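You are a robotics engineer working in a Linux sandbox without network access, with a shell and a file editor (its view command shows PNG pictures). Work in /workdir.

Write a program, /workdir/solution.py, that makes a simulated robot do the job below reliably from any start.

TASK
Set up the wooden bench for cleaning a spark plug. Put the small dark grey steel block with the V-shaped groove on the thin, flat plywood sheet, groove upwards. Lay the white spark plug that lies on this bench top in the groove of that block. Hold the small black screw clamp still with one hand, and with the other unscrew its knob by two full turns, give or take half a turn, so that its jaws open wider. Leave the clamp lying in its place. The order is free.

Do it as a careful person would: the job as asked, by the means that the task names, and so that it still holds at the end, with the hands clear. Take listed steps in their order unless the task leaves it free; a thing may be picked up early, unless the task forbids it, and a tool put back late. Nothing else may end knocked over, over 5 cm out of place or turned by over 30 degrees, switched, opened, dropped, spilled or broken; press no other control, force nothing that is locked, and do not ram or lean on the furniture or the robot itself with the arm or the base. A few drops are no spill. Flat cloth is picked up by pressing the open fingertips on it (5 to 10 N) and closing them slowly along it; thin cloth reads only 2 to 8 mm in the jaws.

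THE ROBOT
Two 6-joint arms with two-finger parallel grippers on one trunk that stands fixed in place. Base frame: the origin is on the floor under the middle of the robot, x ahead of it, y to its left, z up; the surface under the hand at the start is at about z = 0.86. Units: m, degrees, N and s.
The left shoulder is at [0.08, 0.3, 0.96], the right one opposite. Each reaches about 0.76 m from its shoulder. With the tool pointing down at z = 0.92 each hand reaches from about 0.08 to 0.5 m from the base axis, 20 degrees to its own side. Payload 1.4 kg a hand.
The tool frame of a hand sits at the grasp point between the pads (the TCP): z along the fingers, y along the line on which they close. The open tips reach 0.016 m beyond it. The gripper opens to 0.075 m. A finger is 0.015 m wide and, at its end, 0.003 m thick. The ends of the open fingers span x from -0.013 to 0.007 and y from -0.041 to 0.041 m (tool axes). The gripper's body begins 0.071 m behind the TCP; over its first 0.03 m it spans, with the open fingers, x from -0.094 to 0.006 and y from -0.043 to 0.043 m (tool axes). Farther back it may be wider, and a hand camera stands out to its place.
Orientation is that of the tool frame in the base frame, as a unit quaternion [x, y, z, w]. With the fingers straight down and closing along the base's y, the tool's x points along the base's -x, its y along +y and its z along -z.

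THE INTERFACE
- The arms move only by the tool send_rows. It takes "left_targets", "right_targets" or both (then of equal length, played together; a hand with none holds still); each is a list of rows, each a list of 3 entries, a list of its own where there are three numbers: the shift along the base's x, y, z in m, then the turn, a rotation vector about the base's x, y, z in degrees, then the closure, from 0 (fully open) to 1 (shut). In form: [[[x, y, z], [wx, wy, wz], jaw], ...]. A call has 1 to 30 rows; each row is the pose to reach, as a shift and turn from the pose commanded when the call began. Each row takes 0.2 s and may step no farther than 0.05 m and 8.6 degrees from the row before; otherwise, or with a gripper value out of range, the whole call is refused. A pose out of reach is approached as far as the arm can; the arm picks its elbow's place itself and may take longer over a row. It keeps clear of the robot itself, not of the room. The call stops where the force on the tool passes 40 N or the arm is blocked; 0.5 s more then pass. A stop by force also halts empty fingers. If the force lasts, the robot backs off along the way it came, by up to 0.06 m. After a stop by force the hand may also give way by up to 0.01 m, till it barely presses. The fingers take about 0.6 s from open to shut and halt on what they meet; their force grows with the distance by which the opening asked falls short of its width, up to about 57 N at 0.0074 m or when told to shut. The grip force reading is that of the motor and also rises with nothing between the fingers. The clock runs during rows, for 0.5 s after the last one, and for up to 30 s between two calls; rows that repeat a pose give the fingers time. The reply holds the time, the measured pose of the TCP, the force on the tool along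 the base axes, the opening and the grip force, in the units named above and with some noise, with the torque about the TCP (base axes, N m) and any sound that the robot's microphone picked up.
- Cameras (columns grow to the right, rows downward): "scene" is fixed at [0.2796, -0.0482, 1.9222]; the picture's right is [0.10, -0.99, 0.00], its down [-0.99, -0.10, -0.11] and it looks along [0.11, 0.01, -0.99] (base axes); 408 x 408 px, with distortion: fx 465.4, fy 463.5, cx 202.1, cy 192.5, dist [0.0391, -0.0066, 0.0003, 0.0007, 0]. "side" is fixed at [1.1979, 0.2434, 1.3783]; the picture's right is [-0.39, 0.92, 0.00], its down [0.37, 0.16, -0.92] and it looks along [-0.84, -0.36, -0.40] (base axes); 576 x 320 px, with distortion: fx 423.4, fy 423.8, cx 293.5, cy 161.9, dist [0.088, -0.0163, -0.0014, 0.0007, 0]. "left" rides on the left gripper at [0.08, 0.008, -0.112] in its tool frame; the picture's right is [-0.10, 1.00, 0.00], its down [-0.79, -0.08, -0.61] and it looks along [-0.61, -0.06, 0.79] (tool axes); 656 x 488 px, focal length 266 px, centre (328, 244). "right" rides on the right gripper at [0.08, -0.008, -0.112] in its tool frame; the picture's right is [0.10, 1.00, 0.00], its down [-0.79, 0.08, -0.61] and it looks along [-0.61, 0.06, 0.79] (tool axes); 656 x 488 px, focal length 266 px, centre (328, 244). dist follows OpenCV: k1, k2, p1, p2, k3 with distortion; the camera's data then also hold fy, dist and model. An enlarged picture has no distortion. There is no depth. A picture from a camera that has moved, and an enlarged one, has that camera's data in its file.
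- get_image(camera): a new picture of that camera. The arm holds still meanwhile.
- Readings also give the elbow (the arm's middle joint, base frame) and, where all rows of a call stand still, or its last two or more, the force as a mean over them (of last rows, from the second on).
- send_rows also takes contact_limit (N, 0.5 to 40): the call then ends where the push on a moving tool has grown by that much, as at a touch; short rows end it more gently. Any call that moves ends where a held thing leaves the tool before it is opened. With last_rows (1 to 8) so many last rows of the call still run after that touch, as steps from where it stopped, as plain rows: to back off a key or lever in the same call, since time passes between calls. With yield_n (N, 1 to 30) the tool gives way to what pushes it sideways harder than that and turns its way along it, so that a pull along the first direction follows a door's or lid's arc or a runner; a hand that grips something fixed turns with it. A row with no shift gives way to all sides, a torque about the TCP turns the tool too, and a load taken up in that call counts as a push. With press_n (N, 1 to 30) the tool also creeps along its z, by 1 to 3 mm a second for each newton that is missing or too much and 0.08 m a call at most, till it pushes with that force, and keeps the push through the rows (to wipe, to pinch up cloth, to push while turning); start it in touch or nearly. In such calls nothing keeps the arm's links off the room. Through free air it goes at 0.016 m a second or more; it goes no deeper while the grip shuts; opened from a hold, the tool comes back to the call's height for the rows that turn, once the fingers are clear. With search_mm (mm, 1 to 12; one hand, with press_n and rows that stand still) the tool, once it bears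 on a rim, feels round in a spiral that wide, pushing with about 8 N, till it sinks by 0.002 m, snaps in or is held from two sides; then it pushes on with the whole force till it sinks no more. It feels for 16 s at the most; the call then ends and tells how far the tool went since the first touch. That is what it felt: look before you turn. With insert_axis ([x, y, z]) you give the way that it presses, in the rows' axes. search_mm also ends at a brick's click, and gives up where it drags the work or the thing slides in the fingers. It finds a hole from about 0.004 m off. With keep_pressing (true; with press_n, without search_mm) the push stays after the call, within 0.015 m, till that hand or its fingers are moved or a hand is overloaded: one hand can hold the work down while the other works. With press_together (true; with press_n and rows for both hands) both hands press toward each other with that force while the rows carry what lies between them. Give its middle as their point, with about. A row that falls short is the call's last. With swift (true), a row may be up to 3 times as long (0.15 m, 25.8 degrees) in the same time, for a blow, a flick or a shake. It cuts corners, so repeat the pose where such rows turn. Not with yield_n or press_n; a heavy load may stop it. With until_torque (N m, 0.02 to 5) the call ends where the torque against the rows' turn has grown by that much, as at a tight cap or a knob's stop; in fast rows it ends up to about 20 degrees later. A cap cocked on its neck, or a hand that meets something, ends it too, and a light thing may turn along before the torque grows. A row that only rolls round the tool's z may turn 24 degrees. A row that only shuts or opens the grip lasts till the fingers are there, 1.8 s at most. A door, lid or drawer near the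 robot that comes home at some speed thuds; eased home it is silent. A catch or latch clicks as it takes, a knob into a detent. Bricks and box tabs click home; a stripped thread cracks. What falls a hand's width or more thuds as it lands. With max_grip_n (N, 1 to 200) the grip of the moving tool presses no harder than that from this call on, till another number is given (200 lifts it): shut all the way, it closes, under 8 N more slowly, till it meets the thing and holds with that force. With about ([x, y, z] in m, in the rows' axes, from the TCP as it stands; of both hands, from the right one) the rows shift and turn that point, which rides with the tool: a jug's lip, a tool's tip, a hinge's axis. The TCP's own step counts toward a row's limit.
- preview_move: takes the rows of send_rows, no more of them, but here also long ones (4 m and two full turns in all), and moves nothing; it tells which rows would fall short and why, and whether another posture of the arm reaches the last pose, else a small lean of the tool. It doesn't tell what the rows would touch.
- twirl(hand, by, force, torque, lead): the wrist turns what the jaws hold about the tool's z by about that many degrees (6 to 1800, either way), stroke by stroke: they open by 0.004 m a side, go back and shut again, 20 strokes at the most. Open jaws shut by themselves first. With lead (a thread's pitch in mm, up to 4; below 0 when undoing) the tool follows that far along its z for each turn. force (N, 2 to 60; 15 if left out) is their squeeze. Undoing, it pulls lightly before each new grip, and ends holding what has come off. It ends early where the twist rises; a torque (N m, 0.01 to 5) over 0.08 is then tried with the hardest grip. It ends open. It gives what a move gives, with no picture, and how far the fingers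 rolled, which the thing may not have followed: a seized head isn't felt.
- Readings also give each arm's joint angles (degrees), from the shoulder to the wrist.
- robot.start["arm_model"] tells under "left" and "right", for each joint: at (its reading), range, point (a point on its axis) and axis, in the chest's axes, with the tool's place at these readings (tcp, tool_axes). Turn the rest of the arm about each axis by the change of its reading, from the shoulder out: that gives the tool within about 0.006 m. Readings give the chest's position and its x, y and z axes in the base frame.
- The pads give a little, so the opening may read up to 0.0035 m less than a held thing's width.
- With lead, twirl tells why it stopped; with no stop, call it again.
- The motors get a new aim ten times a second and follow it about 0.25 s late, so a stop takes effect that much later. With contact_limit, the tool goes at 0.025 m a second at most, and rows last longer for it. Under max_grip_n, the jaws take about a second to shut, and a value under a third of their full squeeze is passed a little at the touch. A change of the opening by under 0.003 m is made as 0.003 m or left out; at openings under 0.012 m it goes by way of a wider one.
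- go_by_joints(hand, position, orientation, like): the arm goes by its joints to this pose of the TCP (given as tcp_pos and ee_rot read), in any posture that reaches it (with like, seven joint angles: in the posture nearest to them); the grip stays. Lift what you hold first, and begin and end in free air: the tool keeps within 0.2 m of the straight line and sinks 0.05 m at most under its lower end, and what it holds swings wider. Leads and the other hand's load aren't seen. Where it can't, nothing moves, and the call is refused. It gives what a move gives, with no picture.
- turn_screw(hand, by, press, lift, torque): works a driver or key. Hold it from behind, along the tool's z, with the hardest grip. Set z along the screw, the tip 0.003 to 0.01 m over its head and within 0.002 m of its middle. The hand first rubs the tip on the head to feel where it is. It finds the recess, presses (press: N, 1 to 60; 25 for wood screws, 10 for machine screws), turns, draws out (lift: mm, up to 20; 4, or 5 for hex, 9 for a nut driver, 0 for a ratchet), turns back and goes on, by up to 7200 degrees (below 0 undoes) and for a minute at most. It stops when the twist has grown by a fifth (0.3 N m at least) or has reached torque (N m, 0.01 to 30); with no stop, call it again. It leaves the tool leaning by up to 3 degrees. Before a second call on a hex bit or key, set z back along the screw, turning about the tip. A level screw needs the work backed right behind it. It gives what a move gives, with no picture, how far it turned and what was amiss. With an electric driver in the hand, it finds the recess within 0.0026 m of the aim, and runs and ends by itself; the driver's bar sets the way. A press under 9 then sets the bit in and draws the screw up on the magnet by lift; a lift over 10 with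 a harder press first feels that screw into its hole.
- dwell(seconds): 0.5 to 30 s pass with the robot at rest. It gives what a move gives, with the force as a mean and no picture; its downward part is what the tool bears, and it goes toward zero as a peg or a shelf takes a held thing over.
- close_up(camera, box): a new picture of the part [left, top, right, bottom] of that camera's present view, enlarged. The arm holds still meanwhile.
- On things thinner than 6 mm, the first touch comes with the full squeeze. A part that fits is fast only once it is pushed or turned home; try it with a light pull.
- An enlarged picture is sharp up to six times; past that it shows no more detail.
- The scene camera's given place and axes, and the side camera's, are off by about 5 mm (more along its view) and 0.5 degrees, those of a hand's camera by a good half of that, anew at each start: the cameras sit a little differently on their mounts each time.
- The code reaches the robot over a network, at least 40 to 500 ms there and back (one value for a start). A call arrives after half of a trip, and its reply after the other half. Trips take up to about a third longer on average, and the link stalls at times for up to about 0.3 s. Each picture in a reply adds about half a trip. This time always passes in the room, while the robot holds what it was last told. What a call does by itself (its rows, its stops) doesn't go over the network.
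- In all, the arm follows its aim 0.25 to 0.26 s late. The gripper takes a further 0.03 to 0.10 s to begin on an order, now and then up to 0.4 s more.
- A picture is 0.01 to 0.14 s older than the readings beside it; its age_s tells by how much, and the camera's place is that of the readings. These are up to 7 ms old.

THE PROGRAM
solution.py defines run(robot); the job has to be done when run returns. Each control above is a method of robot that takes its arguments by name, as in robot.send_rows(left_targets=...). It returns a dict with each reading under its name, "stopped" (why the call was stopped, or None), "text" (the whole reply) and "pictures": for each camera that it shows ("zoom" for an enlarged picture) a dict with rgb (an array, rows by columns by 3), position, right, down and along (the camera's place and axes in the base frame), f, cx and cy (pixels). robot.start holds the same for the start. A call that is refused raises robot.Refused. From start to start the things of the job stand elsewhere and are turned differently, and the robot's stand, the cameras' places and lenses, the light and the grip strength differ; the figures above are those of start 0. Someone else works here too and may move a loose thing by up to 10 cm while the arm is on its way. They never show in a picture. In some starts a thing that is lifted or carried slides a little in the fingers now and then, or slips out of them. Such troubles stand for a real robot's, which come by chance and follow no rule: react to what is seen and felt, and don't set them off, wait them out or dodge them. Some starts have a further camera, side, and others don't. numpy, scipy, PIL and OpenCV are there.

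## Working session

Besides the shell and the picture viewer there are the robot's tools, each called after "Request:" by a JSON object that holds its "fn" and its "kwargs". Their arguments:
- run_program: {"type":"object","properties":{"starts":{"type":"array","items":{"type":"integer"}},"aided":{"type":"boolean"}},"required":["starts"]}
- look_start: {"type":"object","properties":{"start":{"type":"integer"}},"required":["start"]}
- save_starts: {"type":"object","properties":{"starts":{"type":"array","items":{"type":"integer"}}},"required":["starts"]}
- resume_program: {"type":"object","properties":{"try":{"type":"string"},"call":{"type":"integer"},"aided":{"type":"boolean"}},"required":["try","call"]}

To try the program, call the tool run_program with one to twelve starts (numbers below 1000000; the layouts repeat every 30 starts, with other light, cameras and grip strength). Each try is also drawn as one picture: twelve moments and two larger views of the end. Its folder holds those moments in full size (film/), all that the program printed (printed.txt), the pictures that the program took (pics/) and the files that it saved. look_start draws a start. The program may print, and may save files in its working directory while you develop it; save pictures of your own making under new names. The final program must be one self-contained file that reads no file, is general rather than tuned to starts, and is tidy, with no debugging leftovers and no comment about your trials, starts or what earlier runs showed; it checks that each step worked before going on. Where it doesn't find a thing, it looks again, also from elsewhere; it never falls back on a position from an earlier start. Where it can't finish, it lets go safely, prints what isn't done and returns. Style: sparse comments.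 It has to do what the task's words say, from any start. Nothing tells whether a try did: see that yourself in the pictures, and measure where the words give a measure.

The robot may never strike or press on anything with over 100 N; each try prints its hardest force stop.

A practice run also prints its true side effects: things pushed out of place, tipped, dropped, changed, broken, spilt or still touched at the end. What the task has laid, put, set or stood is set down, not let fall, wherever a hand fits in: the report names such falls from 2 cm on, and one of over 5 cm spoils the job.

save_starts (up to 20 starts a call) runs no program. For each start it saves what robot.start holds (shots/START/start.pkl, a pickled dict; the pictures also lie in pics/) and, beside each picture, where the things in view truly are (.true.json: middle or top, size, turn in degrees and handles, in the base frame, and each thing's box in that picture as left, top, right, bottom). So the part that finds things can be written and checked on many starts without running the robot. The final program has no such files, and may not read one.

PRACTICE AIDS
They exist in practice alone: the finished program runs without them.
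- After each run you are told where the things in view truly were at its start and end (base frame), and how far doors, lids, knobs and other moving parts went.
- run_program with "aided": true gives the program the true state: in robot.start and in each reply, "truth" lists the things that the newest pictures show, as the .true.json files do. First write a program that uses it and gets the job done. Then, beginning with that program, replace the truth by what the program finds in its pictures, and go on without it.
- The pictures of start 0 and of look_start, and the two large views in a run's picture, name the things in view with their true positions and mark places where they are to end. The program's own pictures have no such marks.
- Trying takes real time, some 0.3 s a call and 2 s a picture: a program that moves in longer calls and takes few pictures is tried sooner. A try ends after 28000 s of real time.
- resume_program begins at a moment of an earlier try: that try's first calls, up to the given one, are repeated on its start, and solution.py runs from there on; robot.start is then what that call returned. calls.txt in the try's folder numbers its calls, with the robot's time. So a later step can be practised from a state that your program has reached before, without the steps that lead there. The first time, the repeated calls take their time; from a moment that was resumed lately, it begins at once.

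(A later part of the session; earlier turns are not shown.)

```bash
cd /workdir; cat src/d_chain.py src/e_belief.py src/f_room.py src/g_arm.py
```

```text
# ---------------------------------------------------------------- kinematics

class Chain:
    """An arm's six joints; the methods take and give batches."""

    def __init__(self, start, hand):
        model, chest = start['arm_model'][hand], np.array(start['chest position'])
        self.real = [k for k, axis in enumerate(model['axis']) if np.linalg.norm(axis) > 0.5]
        self.zero = np.radians(model['at'])[self.real]
        self.axes = unit(np.array(model['axis'])[self.real])
        self.points = np.array(model['point'])[self.real] + chest
        self.low, self.high = np.radians(model['range'])[self.real].T
        # With a nearly straight elbow the joints' friction reads as a large force on the tool.
        self.low[2] = np.radians(27)
        self.tool = pose(model['tcp'] + chest, Rotation.from_matrix(np.transpose(model['tool_axes'])).as_matrix())
        self.skews = [skew(axis) for axis in self.axes]
        fifth, sixth = apply(inverse(self.tool), self.points[4:])
        self.wrist = np.r_[sixth[:2], fifth[2], 1]
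        joints = np.vstack([self.points[1:4], (self.tool @ self.wrist)[:3]])
        self.length = np.linalg.norm(np.diff(joints, axis=0), axis=1).sum()

    def forward(self, q):
        """Tool poses, joint places and joint axes."""
        q = np.atleast_2d(q) - self.zero
        R, t = np.tile(np.eye(3), (len(q), 1, 1)), np.zeros((len(q), 3))
        points, axes = [], []
        for angle, point, axis, K in zip(q.T, self.points, self.axes, self.skews):
            points.append(R @ point + t)
            axes.append(R @ axis)
            R = R @ (np.eye(3) + np.sin(angle)[:, None, None] * K + (1 - np.cos(angle))[:, None, None] * (K @ K))
            t = points[-1] - R @ point
        T = np.tile(np.eye(4), (len(q), 1, 1))
        T[:, :3, :3], T[:, :3, 3] = R, t
        return T @ self.tool, np.stack(points, 1), np.stack(axes, 1)

    def pose(self, q):
        return self.forward(q)[0][0]

    def solve(self, targets, seed=None, margin=0.0, offset=0.0):
        """Joint angles for the tool poses, and which of them are reached with the margin to every limit."""
        targets = np.reshape(targets, (-1, 4, 4))
        if seed is None:
            seed = self.guess(targets)
        q = np.broadcast_to(seed, (len(targets), 6)).copy()
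        todo = np.arange(len(q))
        for _ in range(30):
            T, points, axes = self.forward(q[todo])
            twist = Rotation.from_matrix(targets[todo, :3, :3] @ T[:, :3, :3].transpose(0, 2, 1)).as_rotvec()
            miss = np.c_[targets[todo, :3, 3] - T[:, :3, 3], 0.2 * twist]
            far = np.linalg.norm(miss, axis=1) > 2e-5
            J = np.concatenate([np.cross(axes, T[:, None, :3, 3] - points), 0.2 * axes], 2)[far]
            todo = todo[far]
            if not len(todo):
                break
            step = np.linalg.solve(J @ J.transpose(0, 2, 1) + 2e-5 * np.eye(6), J @ miss[far, :, None])[..., 0]
            step *= np.minimum(1, 0.5 / np.abs(step).max(1, keepdims=True))
            q[todo] = np.clip(q[todo] + step, self.low + offset + margin, self.high + offset - margin)
        reached = np.ones(len(q), bool)
        reached[todo] = False
        return q, reached

    def near(self, targets):
        """A quick test that rules out poses which are far out of reach."""
        away = (targets @ self.wrist)[..., :3] - self.points[1]
        return (np.linalg.norm(away, axis=-1) < self.length) & ((unit(away) * targets[..., :3, 0]).sum(-1) < 0.7)

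    def guess(self, targets):
        """Seeds with the elbow up and the shoulder turned towards the wrist."""
        away = (targets @ self.wrist)[:, :3] - self.points[0]
        q = np.tile(np.radians([0, 30, 80, 40, 90, 0]), (len(targets), 1))
        q[:, 0] = np.arctan2(away[:, 1], away[:, 0]) * self.axes[0, 2]
        T = self.forward(q)[0]
        local = T[:, :3, :3].transpose(0, 2, 1) @ targets[:, :3, :3]
        roll = np.arctan2(local[:, 1, 0] - local[:, 0, 1], local[:, 0, 0] + local[:, 1, 1])
        q[:, 5] = np.clip(roll * np.sign(self.axes[5] @ self.tool[:3, 2]), -1.9, 1.9)
        return q


# ---------------------------------------------------------------- what is believed

HANDS = ('left', 'right')
MOUNTS = {hand: pose((0.08, 0.008 * side, -0.112),
                     Rotation.from_euler('ZX', [90 + 5.6 * side, -37.75], degrees=True).as_matrix())
          for hand, side in zip(HANDS, (1, -1))}
SHAPES = dict(block=BLOCK, sheet=SHEET, plug=PLUG, clamp=FRAME, screw=SCREW, stand=STAND)
SMALL = ('block', 'plug')


def spread(mm, degrees):
    return np.r_[np.broadcast_to(mm, 3) * MM, np.radians(np.broadcast_to(degrees, 3))]


PLAY = spread(1.1, 0.3)
LYING = spread((6, 6, 0.4), (0.3, 0.3, 6))


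class Belief:
    """A Kalman filter over the errors of the cameras and arms and the poses of the things.

    A thing's pose is kept in the axes of its parent: the room (None), a hand or another thing."""

    def __init__(self, chains):
        self.chains, self.anchors, self.parents = chains, {}, {}
        spreads = {camera: spread(7, 0.6) for camera in ('scene', 'side')}
        for hand in HANDS:
            spreads[hand, 'joints'] = np.radians([0.8, 0.8, 0.8, 3, 2.5, 2.5])
            spreads[hand, 'base'] = spread(12, 0.5)
            spreads[hand, 'mount'] = spread(3.5, 0.3)
            spreads[hand, 'play'] = PLAY
        spreads.update({name: np.zeros(6) for name in SHAPES})
        self.slots = {key: slice(6 * k, 6 * k + 6) for k, key in enumerate(spreads)}
        self.x = np.zeros(6 * len(spreads))
        self.P = np.diag(np.concatenate(list(spreads.values())) ** 2)
        self.at_first = self.P.copy()
        self.q = {hand: chains[hand].zero for hand in HANDS}
        self.last_look = dict(self.q)

    def __getitem__(self, key):
        return self.x[self.slots[key]]

    def __contains__(self, name):
        return name in self.anchors

    def base(self, hand):
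        pivot = shift(0.45, 0, 0.9)
        return nudged(pivot, self[hand, 'base']) @ inverse(pivot)

    def tool(self, hand):
        """Where the hand truly is."""
        return nudged(self.base(hand) @ self.chains[hand].pose(self.q[hand] + self[hand, 'joints']), self[hand, 'play'])

    def bodies(self, hand, q):
        """True tool poses and joint places for a batch of joint readings."""
        T, points, _ = self.chains[hand].forward(q + self[hand, 'joints'])
        T = self.base(hand) @ T
        T[:, :3, 3] += self[hand, 'play'][:3]
        T[:, :3, :3] = turn(self[hand, 'play'][3:]) @ T[:, :3, :3]
        return T, apply(self.base(hand), points)

    def solve(self, hand, targets, seed=None, margin=np.radians(6)):
        """The joint readings at which the hand truly is at the targets, and which are reached."""
        T, errors = np.array(targets).reshape(-1, 4, 4), self[hand, 'joints']
        T[:, :3, 3] -= self[hand, 'play'][:3]
        T[:, :3, :3] = turn(-self[hand, 'play'][3:]) @ T[:, :3, :3]
        q, reached = self.chains[hand].solve(inverse(self.base(hand)) @ T, None if seed is None else seed + errors,
                                             margin, errors)
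        return q - errors, reached

    def place(self, name):
        """The pose of a thing or a hand in the room."""
        if name is None:
            return np.eye(4)
        if name in HANDS:
            return self.tool(name)
        return self.place(self.parents[name]) @ self.local(name)

    def local(self, name):
        return nudged(self.anchors[name], self[name])

    def camera(self, view):
        if view.camera in HANDS:
            return self.tool(view.camera) @ nudged(MOUNTS[view.camera], self[view.camera, 'mount'])
        return nudged(view.pose, self[view.camera])

    def put(self, name, T, sigma, parent=None):
        """Start anew with a thing, at a pose in its parent's axes."""
        slot = self.slots[name]
        self.anchors[name], self.parents[name] = T, parent
        self.x[slot] = self.P[slot] = self.P[:, slot] = 0
        self.P[slot, slot] = np.diag(sigma ** 2)

    def forget(self, name):
        self.anchors.pop(name, None)

    def loosen(self, name, sigma):
        slot = self.slots[name]
        self.P[slot, slot] += np.diag(sigma ** 2)

    def reseat(self, name, sigma):
        """A thing may have shifted and turned, but it lies as high and as level as it was put."""
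        upright = self.slots[name].start + np.arange(2, 5)
        self.x[upright] = self.P[upright] = self.P[:, upright] = 0
        self.loosen(name, sigma)

    def distrust(self):
        """After a mishap, be open to correcting the arms and cameras again."""
        self.P += 0.05 * self.at_first

    def note_look(self, hand):
        """The play in the joints changes as the arm moves."""
        moved = np.degrees(np.abs(self.q[hand] - self.last_look[hand]).max())
        keep = 0.5 * (np.exp(-moved / 25) + np.exp(-moved))
        slot = self.slots[hand, 'play']
        self.x[slot] *= keep
        self.P[slot] *= keep
        self.P[:, slot] *= keep
        self.loosen((hand, 'play'), PLAY * np.sqrt(1 - keep ** 2))
        self.last_look[hand] = self.q[hand]

    def expect(self, view, names):
        """The poses of things or hands in the view's axes, their slopes over the state, and their covariance."""
        def seen():
            back = inverse(self.camera(view))
            return [back @ self.place(name) for name in names]

        poses, slopes, links = seen(), np.zeros((6 * len(names), len(self.x))), {view.camera, *names}
        for _ in range(2):
            links |= {self.parents.get(link) for link in links}
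        for key, slot in self.slots.items():
            for k in range(slot.start, slot.stop) if (key if isinstance(key, str) else key[0]) in links else ():
                self.x[k] += 1e-5
                slopes[:, k] = differences(seen(), poses) / 1e-5
                self.x[k] -= 1e-5
        return poses, slopes, slopes @ self.P @ slopes.T + np.diag(np.tile(spread(0.12, 0.08), len(names)) ** 2)

    def doubt(self, view, name):
        """How far across a view a thing may be from where it is expected (one sigma, m)."""
        return np.sqrt(np.linalg.eigvalsh(self.expect(view, [name])[2][:2, :2])[-1])

    def inside_sheet(self, T):
        """How far a pose lies within the sheet's outline."""
        if 'sheet' not in self:
            return -np.inf
        return (SHEET_SIZE / 2 - np.abs(apply(inverse(self.place('sheet')), T[:3, 3])))[:2].min()

    def supported(self, name, T):
        """A pose on the bench, raised where the block or the sheet lies under it."""
        if name == 'plug' and 'block' in self:
            block = self.place('block')
            if (np.abs(apply(inverse(block), T[:3, 3])) < BLOCK_SIZE / 2 + 5 * MM)[:2].all():
                return shift(z=block[2, 3] + BED_HEIGHT - T[2, 3]) @ T
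        return shift(z=SHEET_SIZE[2] * (name in SMALL and self.inside_sheet(T) > 0)) @ T

    def learn(self, expected, poses, covariance):
        """Take in a fit that began from what expect gave."""
        priors, slopes, before = expected
        gain = self.P @ slopes.T @ np.linalg.inv(before)
        self.x += gain @ differences(poses, priors)
        self.P -= gain @ (before - covariance) @ gain.T
        self.P = (self.P + self.P.T) / 2


# ---------------------------------------------------------------- keeping clear

# Balls that fill a finger (z, the x of each, offset from the pad, radius) and the rest of a hand, in mm.
FINGER_BALLS = np.array([(x, y, z, r) for z, xs, y, r in (
    (14, (-4, 4), 1.5, 2), (5, (-9, 3), 2, 3), (-7, (-17, 2), 3, 4), (-20, (-25, -12, 1), 4, 5),
    (-34, (-34, -17, -1), 6, 7), (-48, (-48, -25, -3), 9, 10), (-63, (-80, -55, -30, -5), 11, 12)) for x in xs])
HAND_BALLS = np.array([(x, y, -85, 18) for x in (-78, -44, -10) for y in (-30, 0, 30)] +
                      [(-44, 0, -118, 32), (-44, 0, -150, 32), (-44, 0, -185, 36), (-80, 0, -108, 20),
                       (15, 0, -122, 12), (48, 0, -122, 12), (84, 0, -119, 21)])
TIPS = 9


def hand_balls(width):
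    """Centres and radii in the tool's axes; the fingertips' come first."""
    fingers = [(x, side * (width / MM / 2 + y), z, r) for x, y, z, r in FINGER_BALLS for side in (-1, 1)]
    balls = np.vstack([fingers, HAND_BALLS]) * MM
    return balls[:, :3], balls[:, 3]


def arm_balls(belief, hand, q, width):
    """Centres (a batch) and radii of the balls that fill a hand and its arm."""
    T, joints = belief.bodies(hand, np.atleast_2d(q))
    centres, radii = hand_balls(width)
    centres = centres @ T[:, :3, :3].transpose(0, 2, 1) + T[:, None, :3, 3]
    links = [joints[:, a] + (joints[:, a + 1] - joints[:, a]) * s
             for a, steps in ((1, (0.3, 0.65)), (2, (0, 0.2, 0.4, 0.6, 0.8)), (3, (0, 1))) for s in steps]
    return np.concatenate([centres, np.stack(links, 1)], 1), np.r_[radii, [0.045] * len(links)]


def box_round(T, corners):
    low, high = corners.min(0), corners.max(0)
    return T @ pose((low + high) / 2), (high - low) / 2


def box_distance(box, points):
    T, half = box
    out = np.abs(apply(inverse(T), points)) - half
    return np.linalg.norm(np.maximum(out, 0), axis=-1) + np.minimum(out.max(-1), 0)


class Room:
    """The obstacles for one hand, as they are believed to stand now."""

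    def __init__(self, belief, hand, without=(), other=None):
        """other: joint readings and opening of the other arm, if it is to be minded."""
        self.belief, self.hand = belief, hand
        boxes = {name: box_round(belief.place(name), shape.corners) for name, shape in SHAPES.items()
                 if name in belief and name not in without and belief.parents[name] not in HANDS}
        self.sheet, self.boxes = boxes.pop('sheet', None), list(boxes.values())
        # Tall tools stand along the back of the bench and lean over it; the robot's own shelf is behind.
        back = belief.place('stand')[0, 3] if 'stand' in belief else 0.5
        for low, high in (((back + 0.08, -1, 0.8), (2, 1, 1.1)), ((back + 0.05, -1, 0.99), (2, 0.2, 1.1)),
                          ((-0.2, -0.45, 0.7), (0.19, 0.45, 0.9))):
            self.boxes.append(box_round(np.eye(4), np.array([low, high])))
        self.floor = BENCH_Z + (0 if 'block' in belief else BLOCK_SIZE[2])
        self.other = None
        if other is not None:
            centres, radii = arm_balls(belief, HANDS[hand == 'left'], *other)
            self.other = centres[0], radii

    def heights(self, points):
        """How far the points are above the bench and the sheet, or above a block that may stand anywhere."""
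        gaps = points[..., 2] - self.floor
        return gaps if self.sheet is None else np.minimum(gaps, box_distance(self.sheet, points))

    def distances(self, points):
        """How far the points are from all that stands on the bench, and from the other arm."""
        gaps = np.min([box_distance(box, points) for box in self.boxes], 0)
        if self.other is not None:
            others, sizes = self.other
            squares = (points ** 2).sum(-1)[..., None] - 2 * points @ others.T + (others ** 2).sum(-1)
            gaps = np.minimum(gaps, (np.sqrt(np.maximum(squares, 0)) - sizes).min(-1))
        return gaps

    def clearance(self, q, width, grazing=False, touching=False):
        """The least gap round the arm. grazing: its fingertips may meet the bench; touching: anything."""
        centres, radii = arm_balls(self.belief, self.hand, q, width)
        tips = np.arange(len(radii)) < 2 * TIPS
        return (np.minimum(self.heights(centres) + tips * (grazing or touching), self.distances(centres) + tips * touching)
                - radii).min(1)

    def route(self, start, goal, width):
        """Joint waypoints from start to goal through free air (two random trees that meet)."""
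        ends = np.array([start, goal])
        tight = np.minimum(self.clearance(ends, width) - 3 * MM, 25 * MM)

        def free(a, b):
            q = np.linspace(a, b, 2 + int(np.abs(b - a).max() / 0.03))
            need = np.minimum((tight + 0.08 * np.abs(q[:, None] - ends).max(2)).min(1), 25 * MM)
            return (self.clearance(q, width) > need).all()

        random, chain = np.random.default_rng(0), self.belief.chains[self.hand]
        low = np.maximum(ends.min(0) - 0.6, chain.low + 0.1)
        high = np.minimum(ends.max(0) + 0.6, chain.high - 0.1)
        trees = [[[start]], [[goal]]]
        for count in range(800):
            grown, facing = trees[count % 2], trees[1 - count % 2]
            aim = random.uniform(low, high)
            branch = min(grown, key=lambda path: np.linalg.norm(path[-1] - aim))
            if count:
                node = branch[-1] + unit(aim - branch[-1]) * random.uniform(0.1, 0.7)
                node = np.clip(node, np.minimum(low, branch[-1]), np.maximum(high, branch[-1]))
                if not free(branch[-1], node):
                    continue
                branch = branch + [node]
                grown.append(branch)
            meeting = min(facing, key=lambda path: np.linalg.norm(path[-1] - branch[-1]))
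            if free(branch[-1], meeting[-1]):
                path = (branch + meeting[::-1])[::1 - 2 * (count % 2)]
                break
        else:
            raise Failed(f'the {self.hand} arm finds no free way')
        for _ in range(60 if len(path) > 2 else 0):
            i, j = np.sort(random.choice(len(path) - 1, 2, replace=False))
            a, b = (path[k] + (path[k + 1] - path[k]) * random.uniform() for k in (i, j))
            if free(a, b):
                path = path[:i + 1] + [a, b] + path[j + 1:]


# ---------------------------------------------------------------- moving an arm

OPEN = 0.075
STICTION = np.radians([0.15, 0.6, 0.3, 0.28, 0.22, 0.18])
MOST_LEAD = STICTION + np.radians(0.7)


class Arm:
    """Moves a soft arm along joint paths, leading each joint by its sag and its friction."""

    def __init__(self, robot, belief, hand):
        self.robot, self.belief, self.hand, self.chain = robot, belief, hand, belief.chains[hand]
        self.aim, self.sag, self.lead = self.chain.zero, np.zeros(6), np.zeros(6)
        self.asked = self.width = self.ajar = OPEN
        self.other = None

    @property
    def q(self):
        return self.belief.q[self.hand]

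    @property
    def tool(self):
        return self.belief.tool(self.hand)

    @property
    def slack(self):
        """How far each joint's aim is ahead of it, beyond the sag."""
        return self.aim - self.q - self.sag

    def locate(self, T, seed):
        self.belief.q[self.hand] = self.chain.solve(T, seed, -0.1)[0][0]

    def read(self, reply):
        self.width = reply[f'{self.hand}_width']
        self.reading = pose(reply[f'{self.hand}_tcp_pos'], Rotation.from_quat(reply[f'{self.hand}_ee_rot']).as_matrix())
        self.locate(self.reading, np.radians(reply[f'{self.hand}_joint angles'])[self.chain.real])

    def paced(self, path, pace):
        """Joint angles for the rows along a path, eased in and out."""
        fine = np.vstack([np.linspace(a, b, 1 + int(np.abs(b - a).max() / 0.03), endpoint=False)
                          for a, b in zip(path, path[1:])] + [path[-1]])
        T = self.chain.forward(fine)[0]
        turns = Rotation.from_matrix(T[1:, :3, :3] @ T[:-1, :3, :3].transpose(0, 2, 1)).magnitude()
        steps = np.max([np.linalg.norm(np.diff(T[:, :3, 3], axis=0), axis=1) / 0.03, turns / np.radians(6),
                        np.abs(np.diff(fine, axis=0)).max(1) / np.radians(7)], 0)
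        length = np.r_[0, np.cumsum(steps + 1e-9)] / pace
        ramp = min(2.0, length[-1] / 2)
        count = int(length[-1] + ramp) + 2
        speed = np.minimum(np.minimum(np.arange(count) + 1, count - 0.5 - np.arange(count)), 3)
        return np.array([np.interp(np.cumsum(speed) / speed.sum() * length[-1], length, joint) for joint in fine.T]).T

    def send(self, aims, **options):
        """Play commanded joint angles as rows. Raises Failed where the robot stops them."""
        while len(aims):
            begin = self.chain.pose(self.aim)
            steps = np.array([difference(T, begin) for T in self.chain.forward(aims[:30])[0]])
            count = np.argmax(np.r_[np.linalg.norm(steps[:, 3:], axis=1), np.pi] > 2.5)
            rows = [[step[:3].tolist(), np.degrees(step[3:]).tolist(), 1 - self.asked / OPEN] for step in steps[:count]]
            try:
                reply = self.robot.send_rows(**{f'{self.hand}_targets': rows}, **options)
            except self.robot.Refused as refusal:
                raise Failed(f'a move of the {self.hand} arm was refused: {refusal}')
            self.aim, aims = aims[count - 1], aims[count:]
            self.read(reply)
            self.other.read(reply)
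            if reply['stopped']:
                self.aim, self.lead = self.q + self.sag, np.zeros(6)
                raise Failed(f"the {self.hand} arm was stopped: {reply['stopped']}")

    def follow(self, path, pace=1.0, free=True, **options):
        """Go along joint waypoints. free: nothing is touched, so what the arm lags by is its sag."""
        points = self.paced(np.vstack([self.q, path]), pace)
        slack = self.slack - self.lead
        aims, last = [], self.q
        for point, rest in zip(points, np.linspace(1, 0, len(points) + 1)[1:]):
            self.lead = np.clip(self.lead + 4 * (point - last), -STICTION, STICTION)
            aims.append(point + self.sag + self.lead + rest * slack)
            last = point
        self.send(np.array(aims + aims[-1:] * 3), **options)
        if free:
            self.sag = np.clip(0.3 * self.sag + 0.7 * (self.aim - self.q - self.lead), -0.02, 0.02)

    def solve(self, target):
        q, reached = self.belief.solve(self.hand, target, self.q, np.radians(2))
        if not reached.all():
            raise Failed(f'the {self.hand} arm cannot reach its pose')
        return q

    def slide(self, target, pace=0.4, free=True, **options):
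        """Go straight to a pose."""
        step = difference(target, self.tool)
        self.follow(self.solve([nudged(self.tool, s * step) for s in np.linspace(0, 1, 7)[1:]]), pace, free, **options)

    def settle(self, target, within=1.2 * MM, tries=3):
        """Creep on until the hand is at the pose, without leaning hard on what may be in the way."""
        for _ in range(tries):
            miss, angle = distance(target, self.tool)
            if miss < within and angle < 1.5:
                break
            step = self.solve(target)[0] - self.q
            way = np.clip(step / np.radians(0.15), -1, 1)
            lead = self.slack + way * np.maximum(0.7 * STICTION - np.sign(step) * self.slack, 0)
            self.creep(self.q + step, np.clip(lead, -MOST_LEAD, MOST_LEAD))

    def creep(self, q, lead):
        self.send(np.linspace(self.aim, q + self.sag + lead, 3)[[1, 2, 2, 2, 2]])
        self.lead = np.clip(self.slack, -STICTION, STICTION)

    def jaws(self, width, force=200):
        self.asked = width
        self.send(np.array([self.aim] * 2), max_grip_n=force)

    def grip(self, force):
        self.ajar = self.asked
        self.jaws(0, force)

    def release(self):
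        if not self.asked:
            if (np.abs(self.slack) > MOST_LEAD).any():
                self.creep(self.q, np.clip(self.slack, -STICTION, STICTION))
            self.jaws(self.ajar)
```

```bash
cd /workdir; cat src/h_eyes.py src/i_bench.py src/j_clamp.py
```

```text
# ---------------------------------------------------------------- looking

# For each thing: its origin's height over the bench, the search's grain (mm), its step of yaw, the yaw
# after which the thing looks the same, and how far (m) one perspective of it serves.
SEARCH = dict(stand=(0, 3, 4, 180, 0.05), sheet=(0, 3.5, 1.5, 180, 0.2), block=(0, 1.5, 7.5, 180, 0.05),
              plug=(9 * MM, 1.5, 7.5, 360, 0.1), clamp=(STAND_SIZE[2] + 9 * MM, 2, 4, 360, 0.13))
LEAST = dict(stand=0.35, sheet=0.35, block=0.33, plug=0.33, clamp=0.4, screw=0.3, left=0.25, right=0.25)
SURE = dict(stand=0.55, sheet=0.55, block=0.4, plug=0.42, clamp=0.52)
FOUND = spread((20, 20, 0.4), (0.3, 0.3, 4))


class Eyes:
    """Takes pictures, finds the things in them and tells the belief."""

    def __init__(self, robot, belief, arms):
        self.robot, self.belief, self.arms = robot, belief, arms
        self.whole = {camera: View(picture, camera) for camera, picture in robot.start['pictures'].items()}
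        self.fixed = [camera for camera in ('scene', 'side') if camera in self.whole]
        self.offsets = {hand: (self.whole[hand].pose @ inverse(MOUNTS[hand]))[:3, 3] - arms[hand].reading[:3, 3]
                        for hand in HANDS}

    def snap(self, camera, points=None):
        """A picture of a camera, enlarged round the given points of the room."""
        whole, box = self.whole[camera], None
        if points is not None:
            at = np.clip(whole.pixels(apply(inverse(self.belief.camera(whole)), points)), 0, whole.size)
            share = np.clip((np.ptp(at, axis=0) / whole.size).max(), 0.3 if camera in HANDS else 1 / 6, 1)
            size = share * whole.size
            corner = np.clip((at.min(0) + at.max(0) - size) / 2, 0, whole.size - size)
            box = np.r_[corner, corner + size].round().astype(int).tolist() if share < 0.9 else None
        if box is None:
            view = View(self.robot.get_image(camera=camera)['pictures'][camera], camera)
        else:
            view = View(self.robot.close_up(camera=camera, box=box)['pictures']['zoom'], camera)
        if camera in HANDS:
            arm = self.arms[camera]
            arm.locate(shift(*-self.offsets[camera]) @ view.pose @ inverse(MOUNTS[camera]), arm.q)
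            self.belief.note_look(camera)
        self.mask(view)
        return view

    def mask(self, view):
        """Cover what the arms hide."""
        back = inverse(self.belief.camera(view))
        for hand, arm in self.arms.items():
            for part in finger_parts(arm.width, grown=0.7 if hand == view.camera else 3) + HAND_BODY:
                view.cover(apply(back @ arm.tool, part * MM))
            if hand != view.camera:
                centres, radii = arm_balls(self.belief, hand, arm.q, arm.width)
                for centre, radius in zip(apply(back, centres[0]), radii):
                    if radius > 0.011 and centre[2] > 2 * radius:
                        view.cover(centre + radius * bevelled_box((-1, -1, -1), (1, 1, 1), 1, 2))

    def group(self, view, names):
        back = inverse(self.belief.camera(view))
        return Group(view, [SHAPES.get(name, FINGER_TIPS) for name in names],
                     [(shape, back @ self.belief.place(other)) for other, shape in SHAPES.items()
                      if other not in names and other in self.belief and other != 'sheet' and names[0] in SHAPES])

    def best_fit(self, view, names):
        """Seek things (or a hand's tips) that keep together. Returns the score and what belief.learn takes."""
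        group = self.group(view, names)
        expected = priors, _, covariance = self.belief.expect(view, names)
        middle = apply(priors[0], group.shapes[0].corners.mean(0))
        if middle[2] < 0.04:
            return 0.0, None
        pixel = view.f * MM / middle[2]
        lever = np.zeros((2, len(covariance)))
        lever[:, :6] = np.c_[np.eye(2), -middle[:2] / middle[2]] @ np.c_[np.eye(3), -skew(middle - priors[0][:3, 3])]
        sideways = lever @ covariance @ lever.T
        gain = covariance @ lever.T @ np.linalg.inv(sideways)
        radius, starts = 3.5 * np.sqrt(np.linalg.eigvalsh(sideways)[-1]) / MM, [priors]
        draws = np.random.default_rng(0).multivariate_normal(np.zeros(len(covariance)), covariance, 150) * 1.3
        guesses = [priors] + [all_nudged(priors, draw) for draw in draws - draws @ (gain @ lever).T]
        corners = np.array([view.pixels(apply(guess[0], group.shapes[0].corners)) for guess in guesses])
        blur = np.linalg.norm(corners[1:] - corners[0], axis=2).mean() / pixel
        if radius > 3 or blur > 1:
            hits = search(view, map(group.outline, guesses[:1 + int(20 * blur)]), radius * pixel, 5,
                          max(1, np.clip(blur / 2, 0.7, 2) * pixel))
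            starts += [all_nudged(guesses[number], gain @ pixels * MM / pixel) for _, number, pixels in hits]
        best = 0.0, None
        for poses in starts:
            poses, known = group.fit(poses, priors, covariance, (5, 3) * int(blur > 2.5) + (2, 1.3, 0.9, 0.6, 0.6))
            scores, shares = group.agreement(poses)
            step = differences(poses, priors)
            score = (scores @ shares / (shares.sum() + 1e-9) * min(1, shares.mean() / 0.5) ** 0.5
                     - 0.004 * max(0, step @ np.linalg.solve(covariance, step) - 3 * len(names)))
            if score > best[0]:
                best = score, (expected, poses, known)
        return best

    def match(self, view, *names, least=LEAST):
        """Take in where the view shows the things, if it does."""
        score, found = self.best_fit(view, names)
        if score > least[names[0]]:
            self.belief.learn(*found)
        return score > least[names[0]]

    def calibrate(self, hand):
        """Find from the open fingertips how the camera sits on the hand."""
        tips = apply(self.arms[hand].tool, FINGER_TIPS.corners)
        view = self.snap(hand, np.vstack([tips + 0.01, tips - 0.01]))
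        view.covered[:] = 0
        self.match(view, hand)

    def round_things(self, names, margin=0.015):
        boxes = [box_round(self.belief.place(name), SHAPES[name].corners) for name in names]
        return np.vstack([apply(T, (half + margin) * list(itertools.product((-1, 1), repeat=3))) for T, half in boxes])

    def look(self, camera, *names, least=LEAST):
        """A close look at things that keep together; tells whether they were seen."""
        margin = 0.008 + 3 * self.belief.doubt(self.whole[camera], names[0])
        return self.match(self.snap(camera, self.round_things(names, margin)), *names, least=least)

    def candidates(self, view, name, middle, radius):
        """Likely poses, with scores, of a thing that lies within a square of the bench."""
        height, grain, step, period, serves = SEARCH[name]
        shape, middle, tiles = SHAPES[name], np.r_[middle[:2], BENCH_Z + height], int(np.ceil(radius / serves))
        flat = view.levelled(self.belief.camera(view), middle, radius + np.abs(shape.corners).max(), grain * MM)
        back = inverse(flat.pose)
        for other in ('stand', 'clamp') if name != 'stand' else ():
            if other in self.belief:
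                flat.cover(apply(back @ self.belief.place(other), SHAPES[other].corners * 1.03))
        spots = ((np.arange(tiles) + 0.5) * 2 / tiles - 1) * radius
        guesses = [back @ shift(*middle + (x, y, 0)) @ spin('z', yaw)
                   for x in spots for y in spots for yaw in np.arange(0, period, step)]
        found, group = [], Group(flat, [shape])
        for score, number, pixels in search(flat, (group.outline([T]) for T in guesses), radius / tiles / grain / MM, 100):
            T = shift(*pixels * grain * MM) @ guesses[number]
            found.append((score * (0.2 + on_wood(flat, group.outline([T])) if name in SMALL else 1), flat.pose @ T))
        return found

    def find(self, name, camera, squares):
        """Search squares (middle, radius) of the bench for a thing and look closely at the likeliest places."""
        self.belief.forget(name)
        found, tried, best = [], [], (LEAST[name], None, None)
        for middle, radius in squares:
            corners = np.r_[middle[:2], BENCH_Z + SEARCH[name][0]] + (radius + 0.03) * np.array(
                [(x, y, 0) for x in (-1, 1) for y in (-1, 1)])
            found += self.candidates(self.snap(camera, corners), name, middle, radius)
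        found.sort(key=lambda f: -f[0])
        for score, T in found:
            if len(tried) == 4 or score < (0.5 if best[1] is None else 0.8) * found[0][0]:
                break
            if any(distance(T, other)[0] < 0.015 and abs(T[:3, 0] @ other[:3, 0]) > 0.9 for other in tried):
                continue
            tried.append(T)
            self.belief.put(name, self.belief.supported(name, T), FOUND)
            view = self.snap(camera, self.round_things([name]))
            score, fitted = self.best_fit(view, [name])
            if score > best[0] and name in SMALL:
                score *= 0.2 + on_wood(view, self.group(view, [name]).outline(fitted[1]))
            if score > best[0]:
                best = score, self.belief.place(name), fitted
        self.belief.forget(name)
        if best[1] is not None:
            self.belief.put(name, best[1], FOUND)
            self.belief.learn(*best[2])
        return name in self.belief


# ---------------------------------------------------------------- getting about the bench

PARK = np.radians([-55, 10, 75, 80, 90, 0])
# The squares of the bench (middle, radius) that are searched for each thing.
SQUARES = {**dict.fromkeys(('clamp', 'stand'), [((0.58, 0.05), 0.22)]),
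           'sheet': [((0.5, y), 0.2) for y in (-0.25, 0.15)],
           **dict.fromkeys(SMALL, [((0.5, y), 0.16) for y in (0.05, 0.35, -0.25)])}


class Bench:
    """The robot at the bench: what it believes, and the moves and looks that all steps share."""

    def __init__(self, robot):
        self.belief = Belief({hand: Chain(robot.start, hand) for hand in HANDS})
        self.arms = {hand: Arm(robot, self.belief, hand) for hand in HANDS}
        for arm, other in itertools.permutations(self.arms.values()):
            arm.other = other
            arm.read(robot.start)
        self.eyes = Eyes(robot, self.belief, self.arms)

    def room(self, arm, without=()):
        return Room(self.belief, arm.hand, without, (arm.other.q, arm.other.width))

    def go(self, arm, q):
        arm.follow(self.room(arm).route(arm.q, q, max(arm.width, arm.asked))[1:])

    def park(self, arm):
        if np.abs(arm.q - PARK).max() > 0.1:
            self.go(arm, PARK)

    def begin(self):
        for hand, arm in self.arms.items():
            self.eyes.calibrate(hand)
            arm.follow([arm.solve(shift(z=0.06) @ arm.tool)[0], np.r_[arm.q[0], PARK[1:]], PARK])

    def withdraw(self, arm):
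        """Let go, back out along the fingers and park."""
        if np.abs(arm.q - PARK).max() > 0.1:
            arm.release()
            q, reached = self.belief.solve(arm.hand, [arm.tool @ shift(z=-back) for back in np.arange(1, 9) * 5 * MM], arm.q, 0)
            if reached[0]:
                arm.follow(q[reached], 0.4)
            self.park(arm)

    def recover(self):
        """Get both hands clear after a mishap; a hand that grips goes last."""
        self.belief.distrust()
        for arm in sorted(self.arms.values(), key=lambda arm: not arm.asked):
            for _ in range(3):
                with suppress(Failed):
                    self.withdraw(arm)
                    break

    def survey(self, *names):
        """See whether the things are where they are believed to be, and seek those that are not."""
        for name in names:
            if name in self.belief:
                self.belief.reseat(name, LYING)
                if self.eyes.look('scene', name, least=SURE) or self.inspect(name):
                    continue
            if not any(found and (name not in SMALL or self.inspect(name)) for found in self.searches(name)):
                self.belief.forget(name)
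                raise Failed(f'the {name} is not found')

    def searches(self, name):
        """Search for a thing with the fixed cameras, then with the hands'; yields whether each search found it."""
        squares = SQUARES[name]
        if name == 'stand' and 'clamp' in self.belief:
            squares = [(self.belief.place('clamp')[:2, 3], 0.05)]
        for camera in self.eyes.fixed:
            yield self.eyes.find(name, camera, squares)
        for middle, radius in squares:
            yield from self.glances((*middle, BENCH_Z), lambda hand: self.eyes.find(name, hand, [(middle, radius)]), 0.2)

    def inspect(self, name):
        """Whether the nearer hand's camera shows a thing where it is believed to be."""
        return next(self.glances(self.belief.place(name)[:3, 3], lambda hand: self.eyes.look(hand, name)), False)

    def glances(self, point, look, gap=0.12):
        """Yields what look(hand) gives from above the point for each hand that gets there, the nearer first."""
        for arm in sorted(self.arms.values(), key=lambda arm: np.linalg.norm(point - arm.chain.points[0])):
            if self.viewpoint(arm, point, gap):
                seen = look(arm.hand)
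                self.park(arm)
                yield seen

    def viewpoint(self, arm, point, gap=0.12):
        """Go where the hand's camera has a point in clear view from above; tells whether there is such a place."""
        away = point - arm.chain.points[0]
        yaw = np.degrees(np.arctan2(away[1], away[0]))
        poses = [shift(*point) @ spin('z', yaw + swing) @ spin('y', 180 - lean) @ shift(-0.01, 0, -gap)
                 for swing in (0, 15, -15) for lean in (30, 40, 20, 50, 10, 60, 0)]
        q, reached = self.belief.solve(arm.hand, poses)
        reached &= self.room(arm).clearance(q, max(arm.width, arm.asked)) > 0.035
        if reached.any():
            self.go(arm, q[reached.argmax()])
        return reached.any()

    def approach(self, arm, aim, stops, *names):
        """Bring a hand to the pose that aim() gives, looking at the thing from each stop (back, up) on the way."""
        for count, (back, up) in enumerate(stops):
            stop = shift(z=up) @ aim() @ shift(z=-back)
            if count:
                arm.slide(stop)
            else:
                q, reached = self.belief.solve(arm.hand, stop, margin=np.radians(2))
                if not reached[0]:
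                    raise Failed(f'the {names[0]} is out of reach')
                self.go(arm, q[0])
            if not self.eyes.look(arm.hand, *names):
                raise Failed(f'the {names[0]} is not where it was')
        if self.room(arm, names).clearance(arm.solve(aim()), arm.asked, grazing=True) < 0:
            raise Failed(f'there is no room to grasp the {names[0]}')
        arm.slide(aim())
        arm.settle(aim())


# ---------------------------------------------------------------- the clamp

CLAMP = 'clamp', 'screw', 'stand'
TURNS = 2
STROKE = 45
BAR_JAWS, KNOB_JAWS = 0.038, 0.025
HOLD_STOPS = ((0.06, 0.05), (0.035, 0))
KNOB_STOPS = ((0.04, 0.04), (0.025, 0))


def hold_pose(clamp, along, angle, side):
    """A level hand with a finger above and one below the back bar, where that juts out over the stand."""
    z, y = np.array([np.cos(np.radians(angle)), np.sin(np.radians(angle)), 0]), UP * side
    return clamp @ pose(np.array([along, -0.027, 0]) - 0.016 * z, np.c_[np.cross(y, z), y, z])


def knob_pose(screw, slope, roll=0):
    """A hand that slopes down to the knob and is rolled about the screw; its tips keep just above the stand."""
    return (screw @ shift(KNOB_END + 7 * MM, SCREW_Y) @ spin('x', roll) @ shift(z=-2.5 * MM)
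            @ spin('y', 90 + slope) @ shift(-5 * MM, 0, -15 * MM))


class Clamp:
    """Holds the clamp with one hand and strokes its knob round with the other."""
    words = 'the clamp is not unscrewed by two turns'

    def __init__(self, bench):
        self.bench, self.belief, self.eyes = bench, bench.belief, bench.eyes
        self.begun, self.travel, self.met = None, 0.0, False

    def plan(self):
        belief, clamp, plans = self.belief, self.belief.place('clamp'), []
        for (holder, turner), slope in itertools.product(itertools.permutations(HANDS), (25, 30, 35, 40)):
            poses = [knob_pose(clamp, slope, roll) for roll in (-STROKE / 2, 0, STROKE / 2)]
            poses += [shift(z=up) @ poses[1] @ shift(z=-back) for back, up in KNOB_STOPS]
            turning, reached = belief.solve(turner, poses)
            if not reached.all():
                continue
            gap = Room(belief, turner, CLAMP).clearance(turning, KNOB_JAWS).min()
            for grip in itertools.product((-0.02, 0, 0.02), (50, 60, 70, 80), (1, -1)):
                poses = [shift(z=up) @ hold_pose(clamp, *grip) @ shift(z=-back) for back, up in ((0, 0),) + HOLD_STOPS]
                holding, reached = belief.solve(holder, poses)
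                if reached.all():
                    gaps = (gap, Room(belief, holder, ('clamp', 'screw')).clearance(holding, BAR_JAWS, touching=True).min() + 0.01,
                            Room(belief, turner, SHAPES, (holding[0], 0.018)).clearance(turning, KNOB_JAWS, touching=True).min())
                    merit = min(min(gaps), 0.02) - 1e-4 * (abs(slope - 30) + abs(grip[1] - 70) / 4) - grip[0] / 50
                    plans.append((merit, holder, grip, turner, slope))
        if not plans or max(plans)[0] < 0:
            raise Failed('the clamp cannot be reached with both hands')
        return max(plans)[1:]

    def measure(self, camera):
        """Find from above how far the screw has come out; tells whether it was seen."""
        self.belief.put('screw', shift(-(self.begun or 0) - self.travel), spread((2.5, 0.05, 0.05), 0.02), 'clamp')
        self.belief.reseat('clamp', spread((2, 2, 0.5), (0.4, 0.4, 1.5)))
        if not self.eyes.look(camera, 'clamp', 'screw', least=SURE):
            return False
        out = -self.belief.local('screw')[0, 3]
        self.begun = out if self.begun is None else self.begun
        self.travel = out - self.begun
        return True

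    def turns_left(self):
        return TURNS - self.travel / PITCH

    def close_enough(self):
        """Once the aim is met, later measurements may scatter more widely."""
        self.met = abs(self.turns_left()) < (0.35 if self.met else 0.15)
        return self.met

    def done(self):
        self.bench.survey('clamp', 'stand')
        if not (self.measure('scene') or any(self.bench.glances(
                self.belief.place('clamp')[:3, 3], lambda hand: self.eyes.look(hand, *CLAMP) and self.measure(hand)))):
            raise Failed('the screw of the clamp is not seen')
        return self.close_enough()

    def do(self):
        bench, belief, eyes = self.bench, self.belief, self.eyes
        holder, grip, turner, slope = self.plan()
        holder, turner = bench.arms[holder], bench.arms[turner]
        holder.asked, turner.asked = BAR_JAWS, KNOB_JAWS
        for arm in (turner, holder):
            if bench.viewpoint(arm, belief.place('clamp')[:3, 3]):
                eyes.look(arm.hand, *CLAMP)
            if arm is turner:
                bench.park(arm)
        bench.approach(holder, lambda: hold_pose(belief.place('clamp'), *grip), HOLD_STOPS, *CLAMP)
        holder.grip(25)
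        if not 0.013 < holder.width < 0.023:
            raise Failed('the frame of the clamp is not in the jaws')
        belief.loosen('clamp', spread(1, 1))
        eyes.look(holder.hand, *CLAMP)
        for _ in range(5):
            bench.approach(turner, lambda: knob_pose(belief.place('screw'), slope), KNOB_STOPS, *CLAMP)
            self.stroke(turner, slope, 360 * np.clip(self.turns_left(), -1, 1.1))
            turner.slide(turner.tool @ shift(z=-0.03))
            if not self.measure('scene') or self.close_enough():
                break
        bench.withdraw(turner)
        bench.withdraw(holder)

    def stroke(self, arm, slope, degrees):
        """Turn the knob open by so many degrees (shut, if below 0); ends early where the jaws keep missing it."""
        def arc(begin, end):
            screw = self.belief.place('screw') @ shift(deeper, 0, -deeper / 2)
            return [knob_pose(screw, slope, roll) for roll in np.linspace(begin, end, 6)[1:]]

        count = int(np.ceil(abs(degrees) / STROKE))
        half, roll, deeper = degrees / count / 2, 0, 0
        while count and deeper < 7 * MM:
            arm.follow(arm.solve(arc(roll, half)), 0.7)
            arm.settle(arc(roll, half)[-1], 1.5 * MM, 2)
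            arm.grip(12)
            if 0.013 < arm.width < 0.02:
                arm.follow(arm.solve(arc(half, -half)), 0.7, free=False)
                gained = 2 * half / 360 * PITCH
                self.belief.anchors['screw'] = shift(-gained) @ self.belief.anchors['screw']
                self.travel, roll, count = self.travel + gained, -half, count - 1
            else:
                roll, deeper = half, deeper + 2 * MM
            arm.release()
        arm.follow(arm.solve(arc(roll, 0)), 0.7)
```

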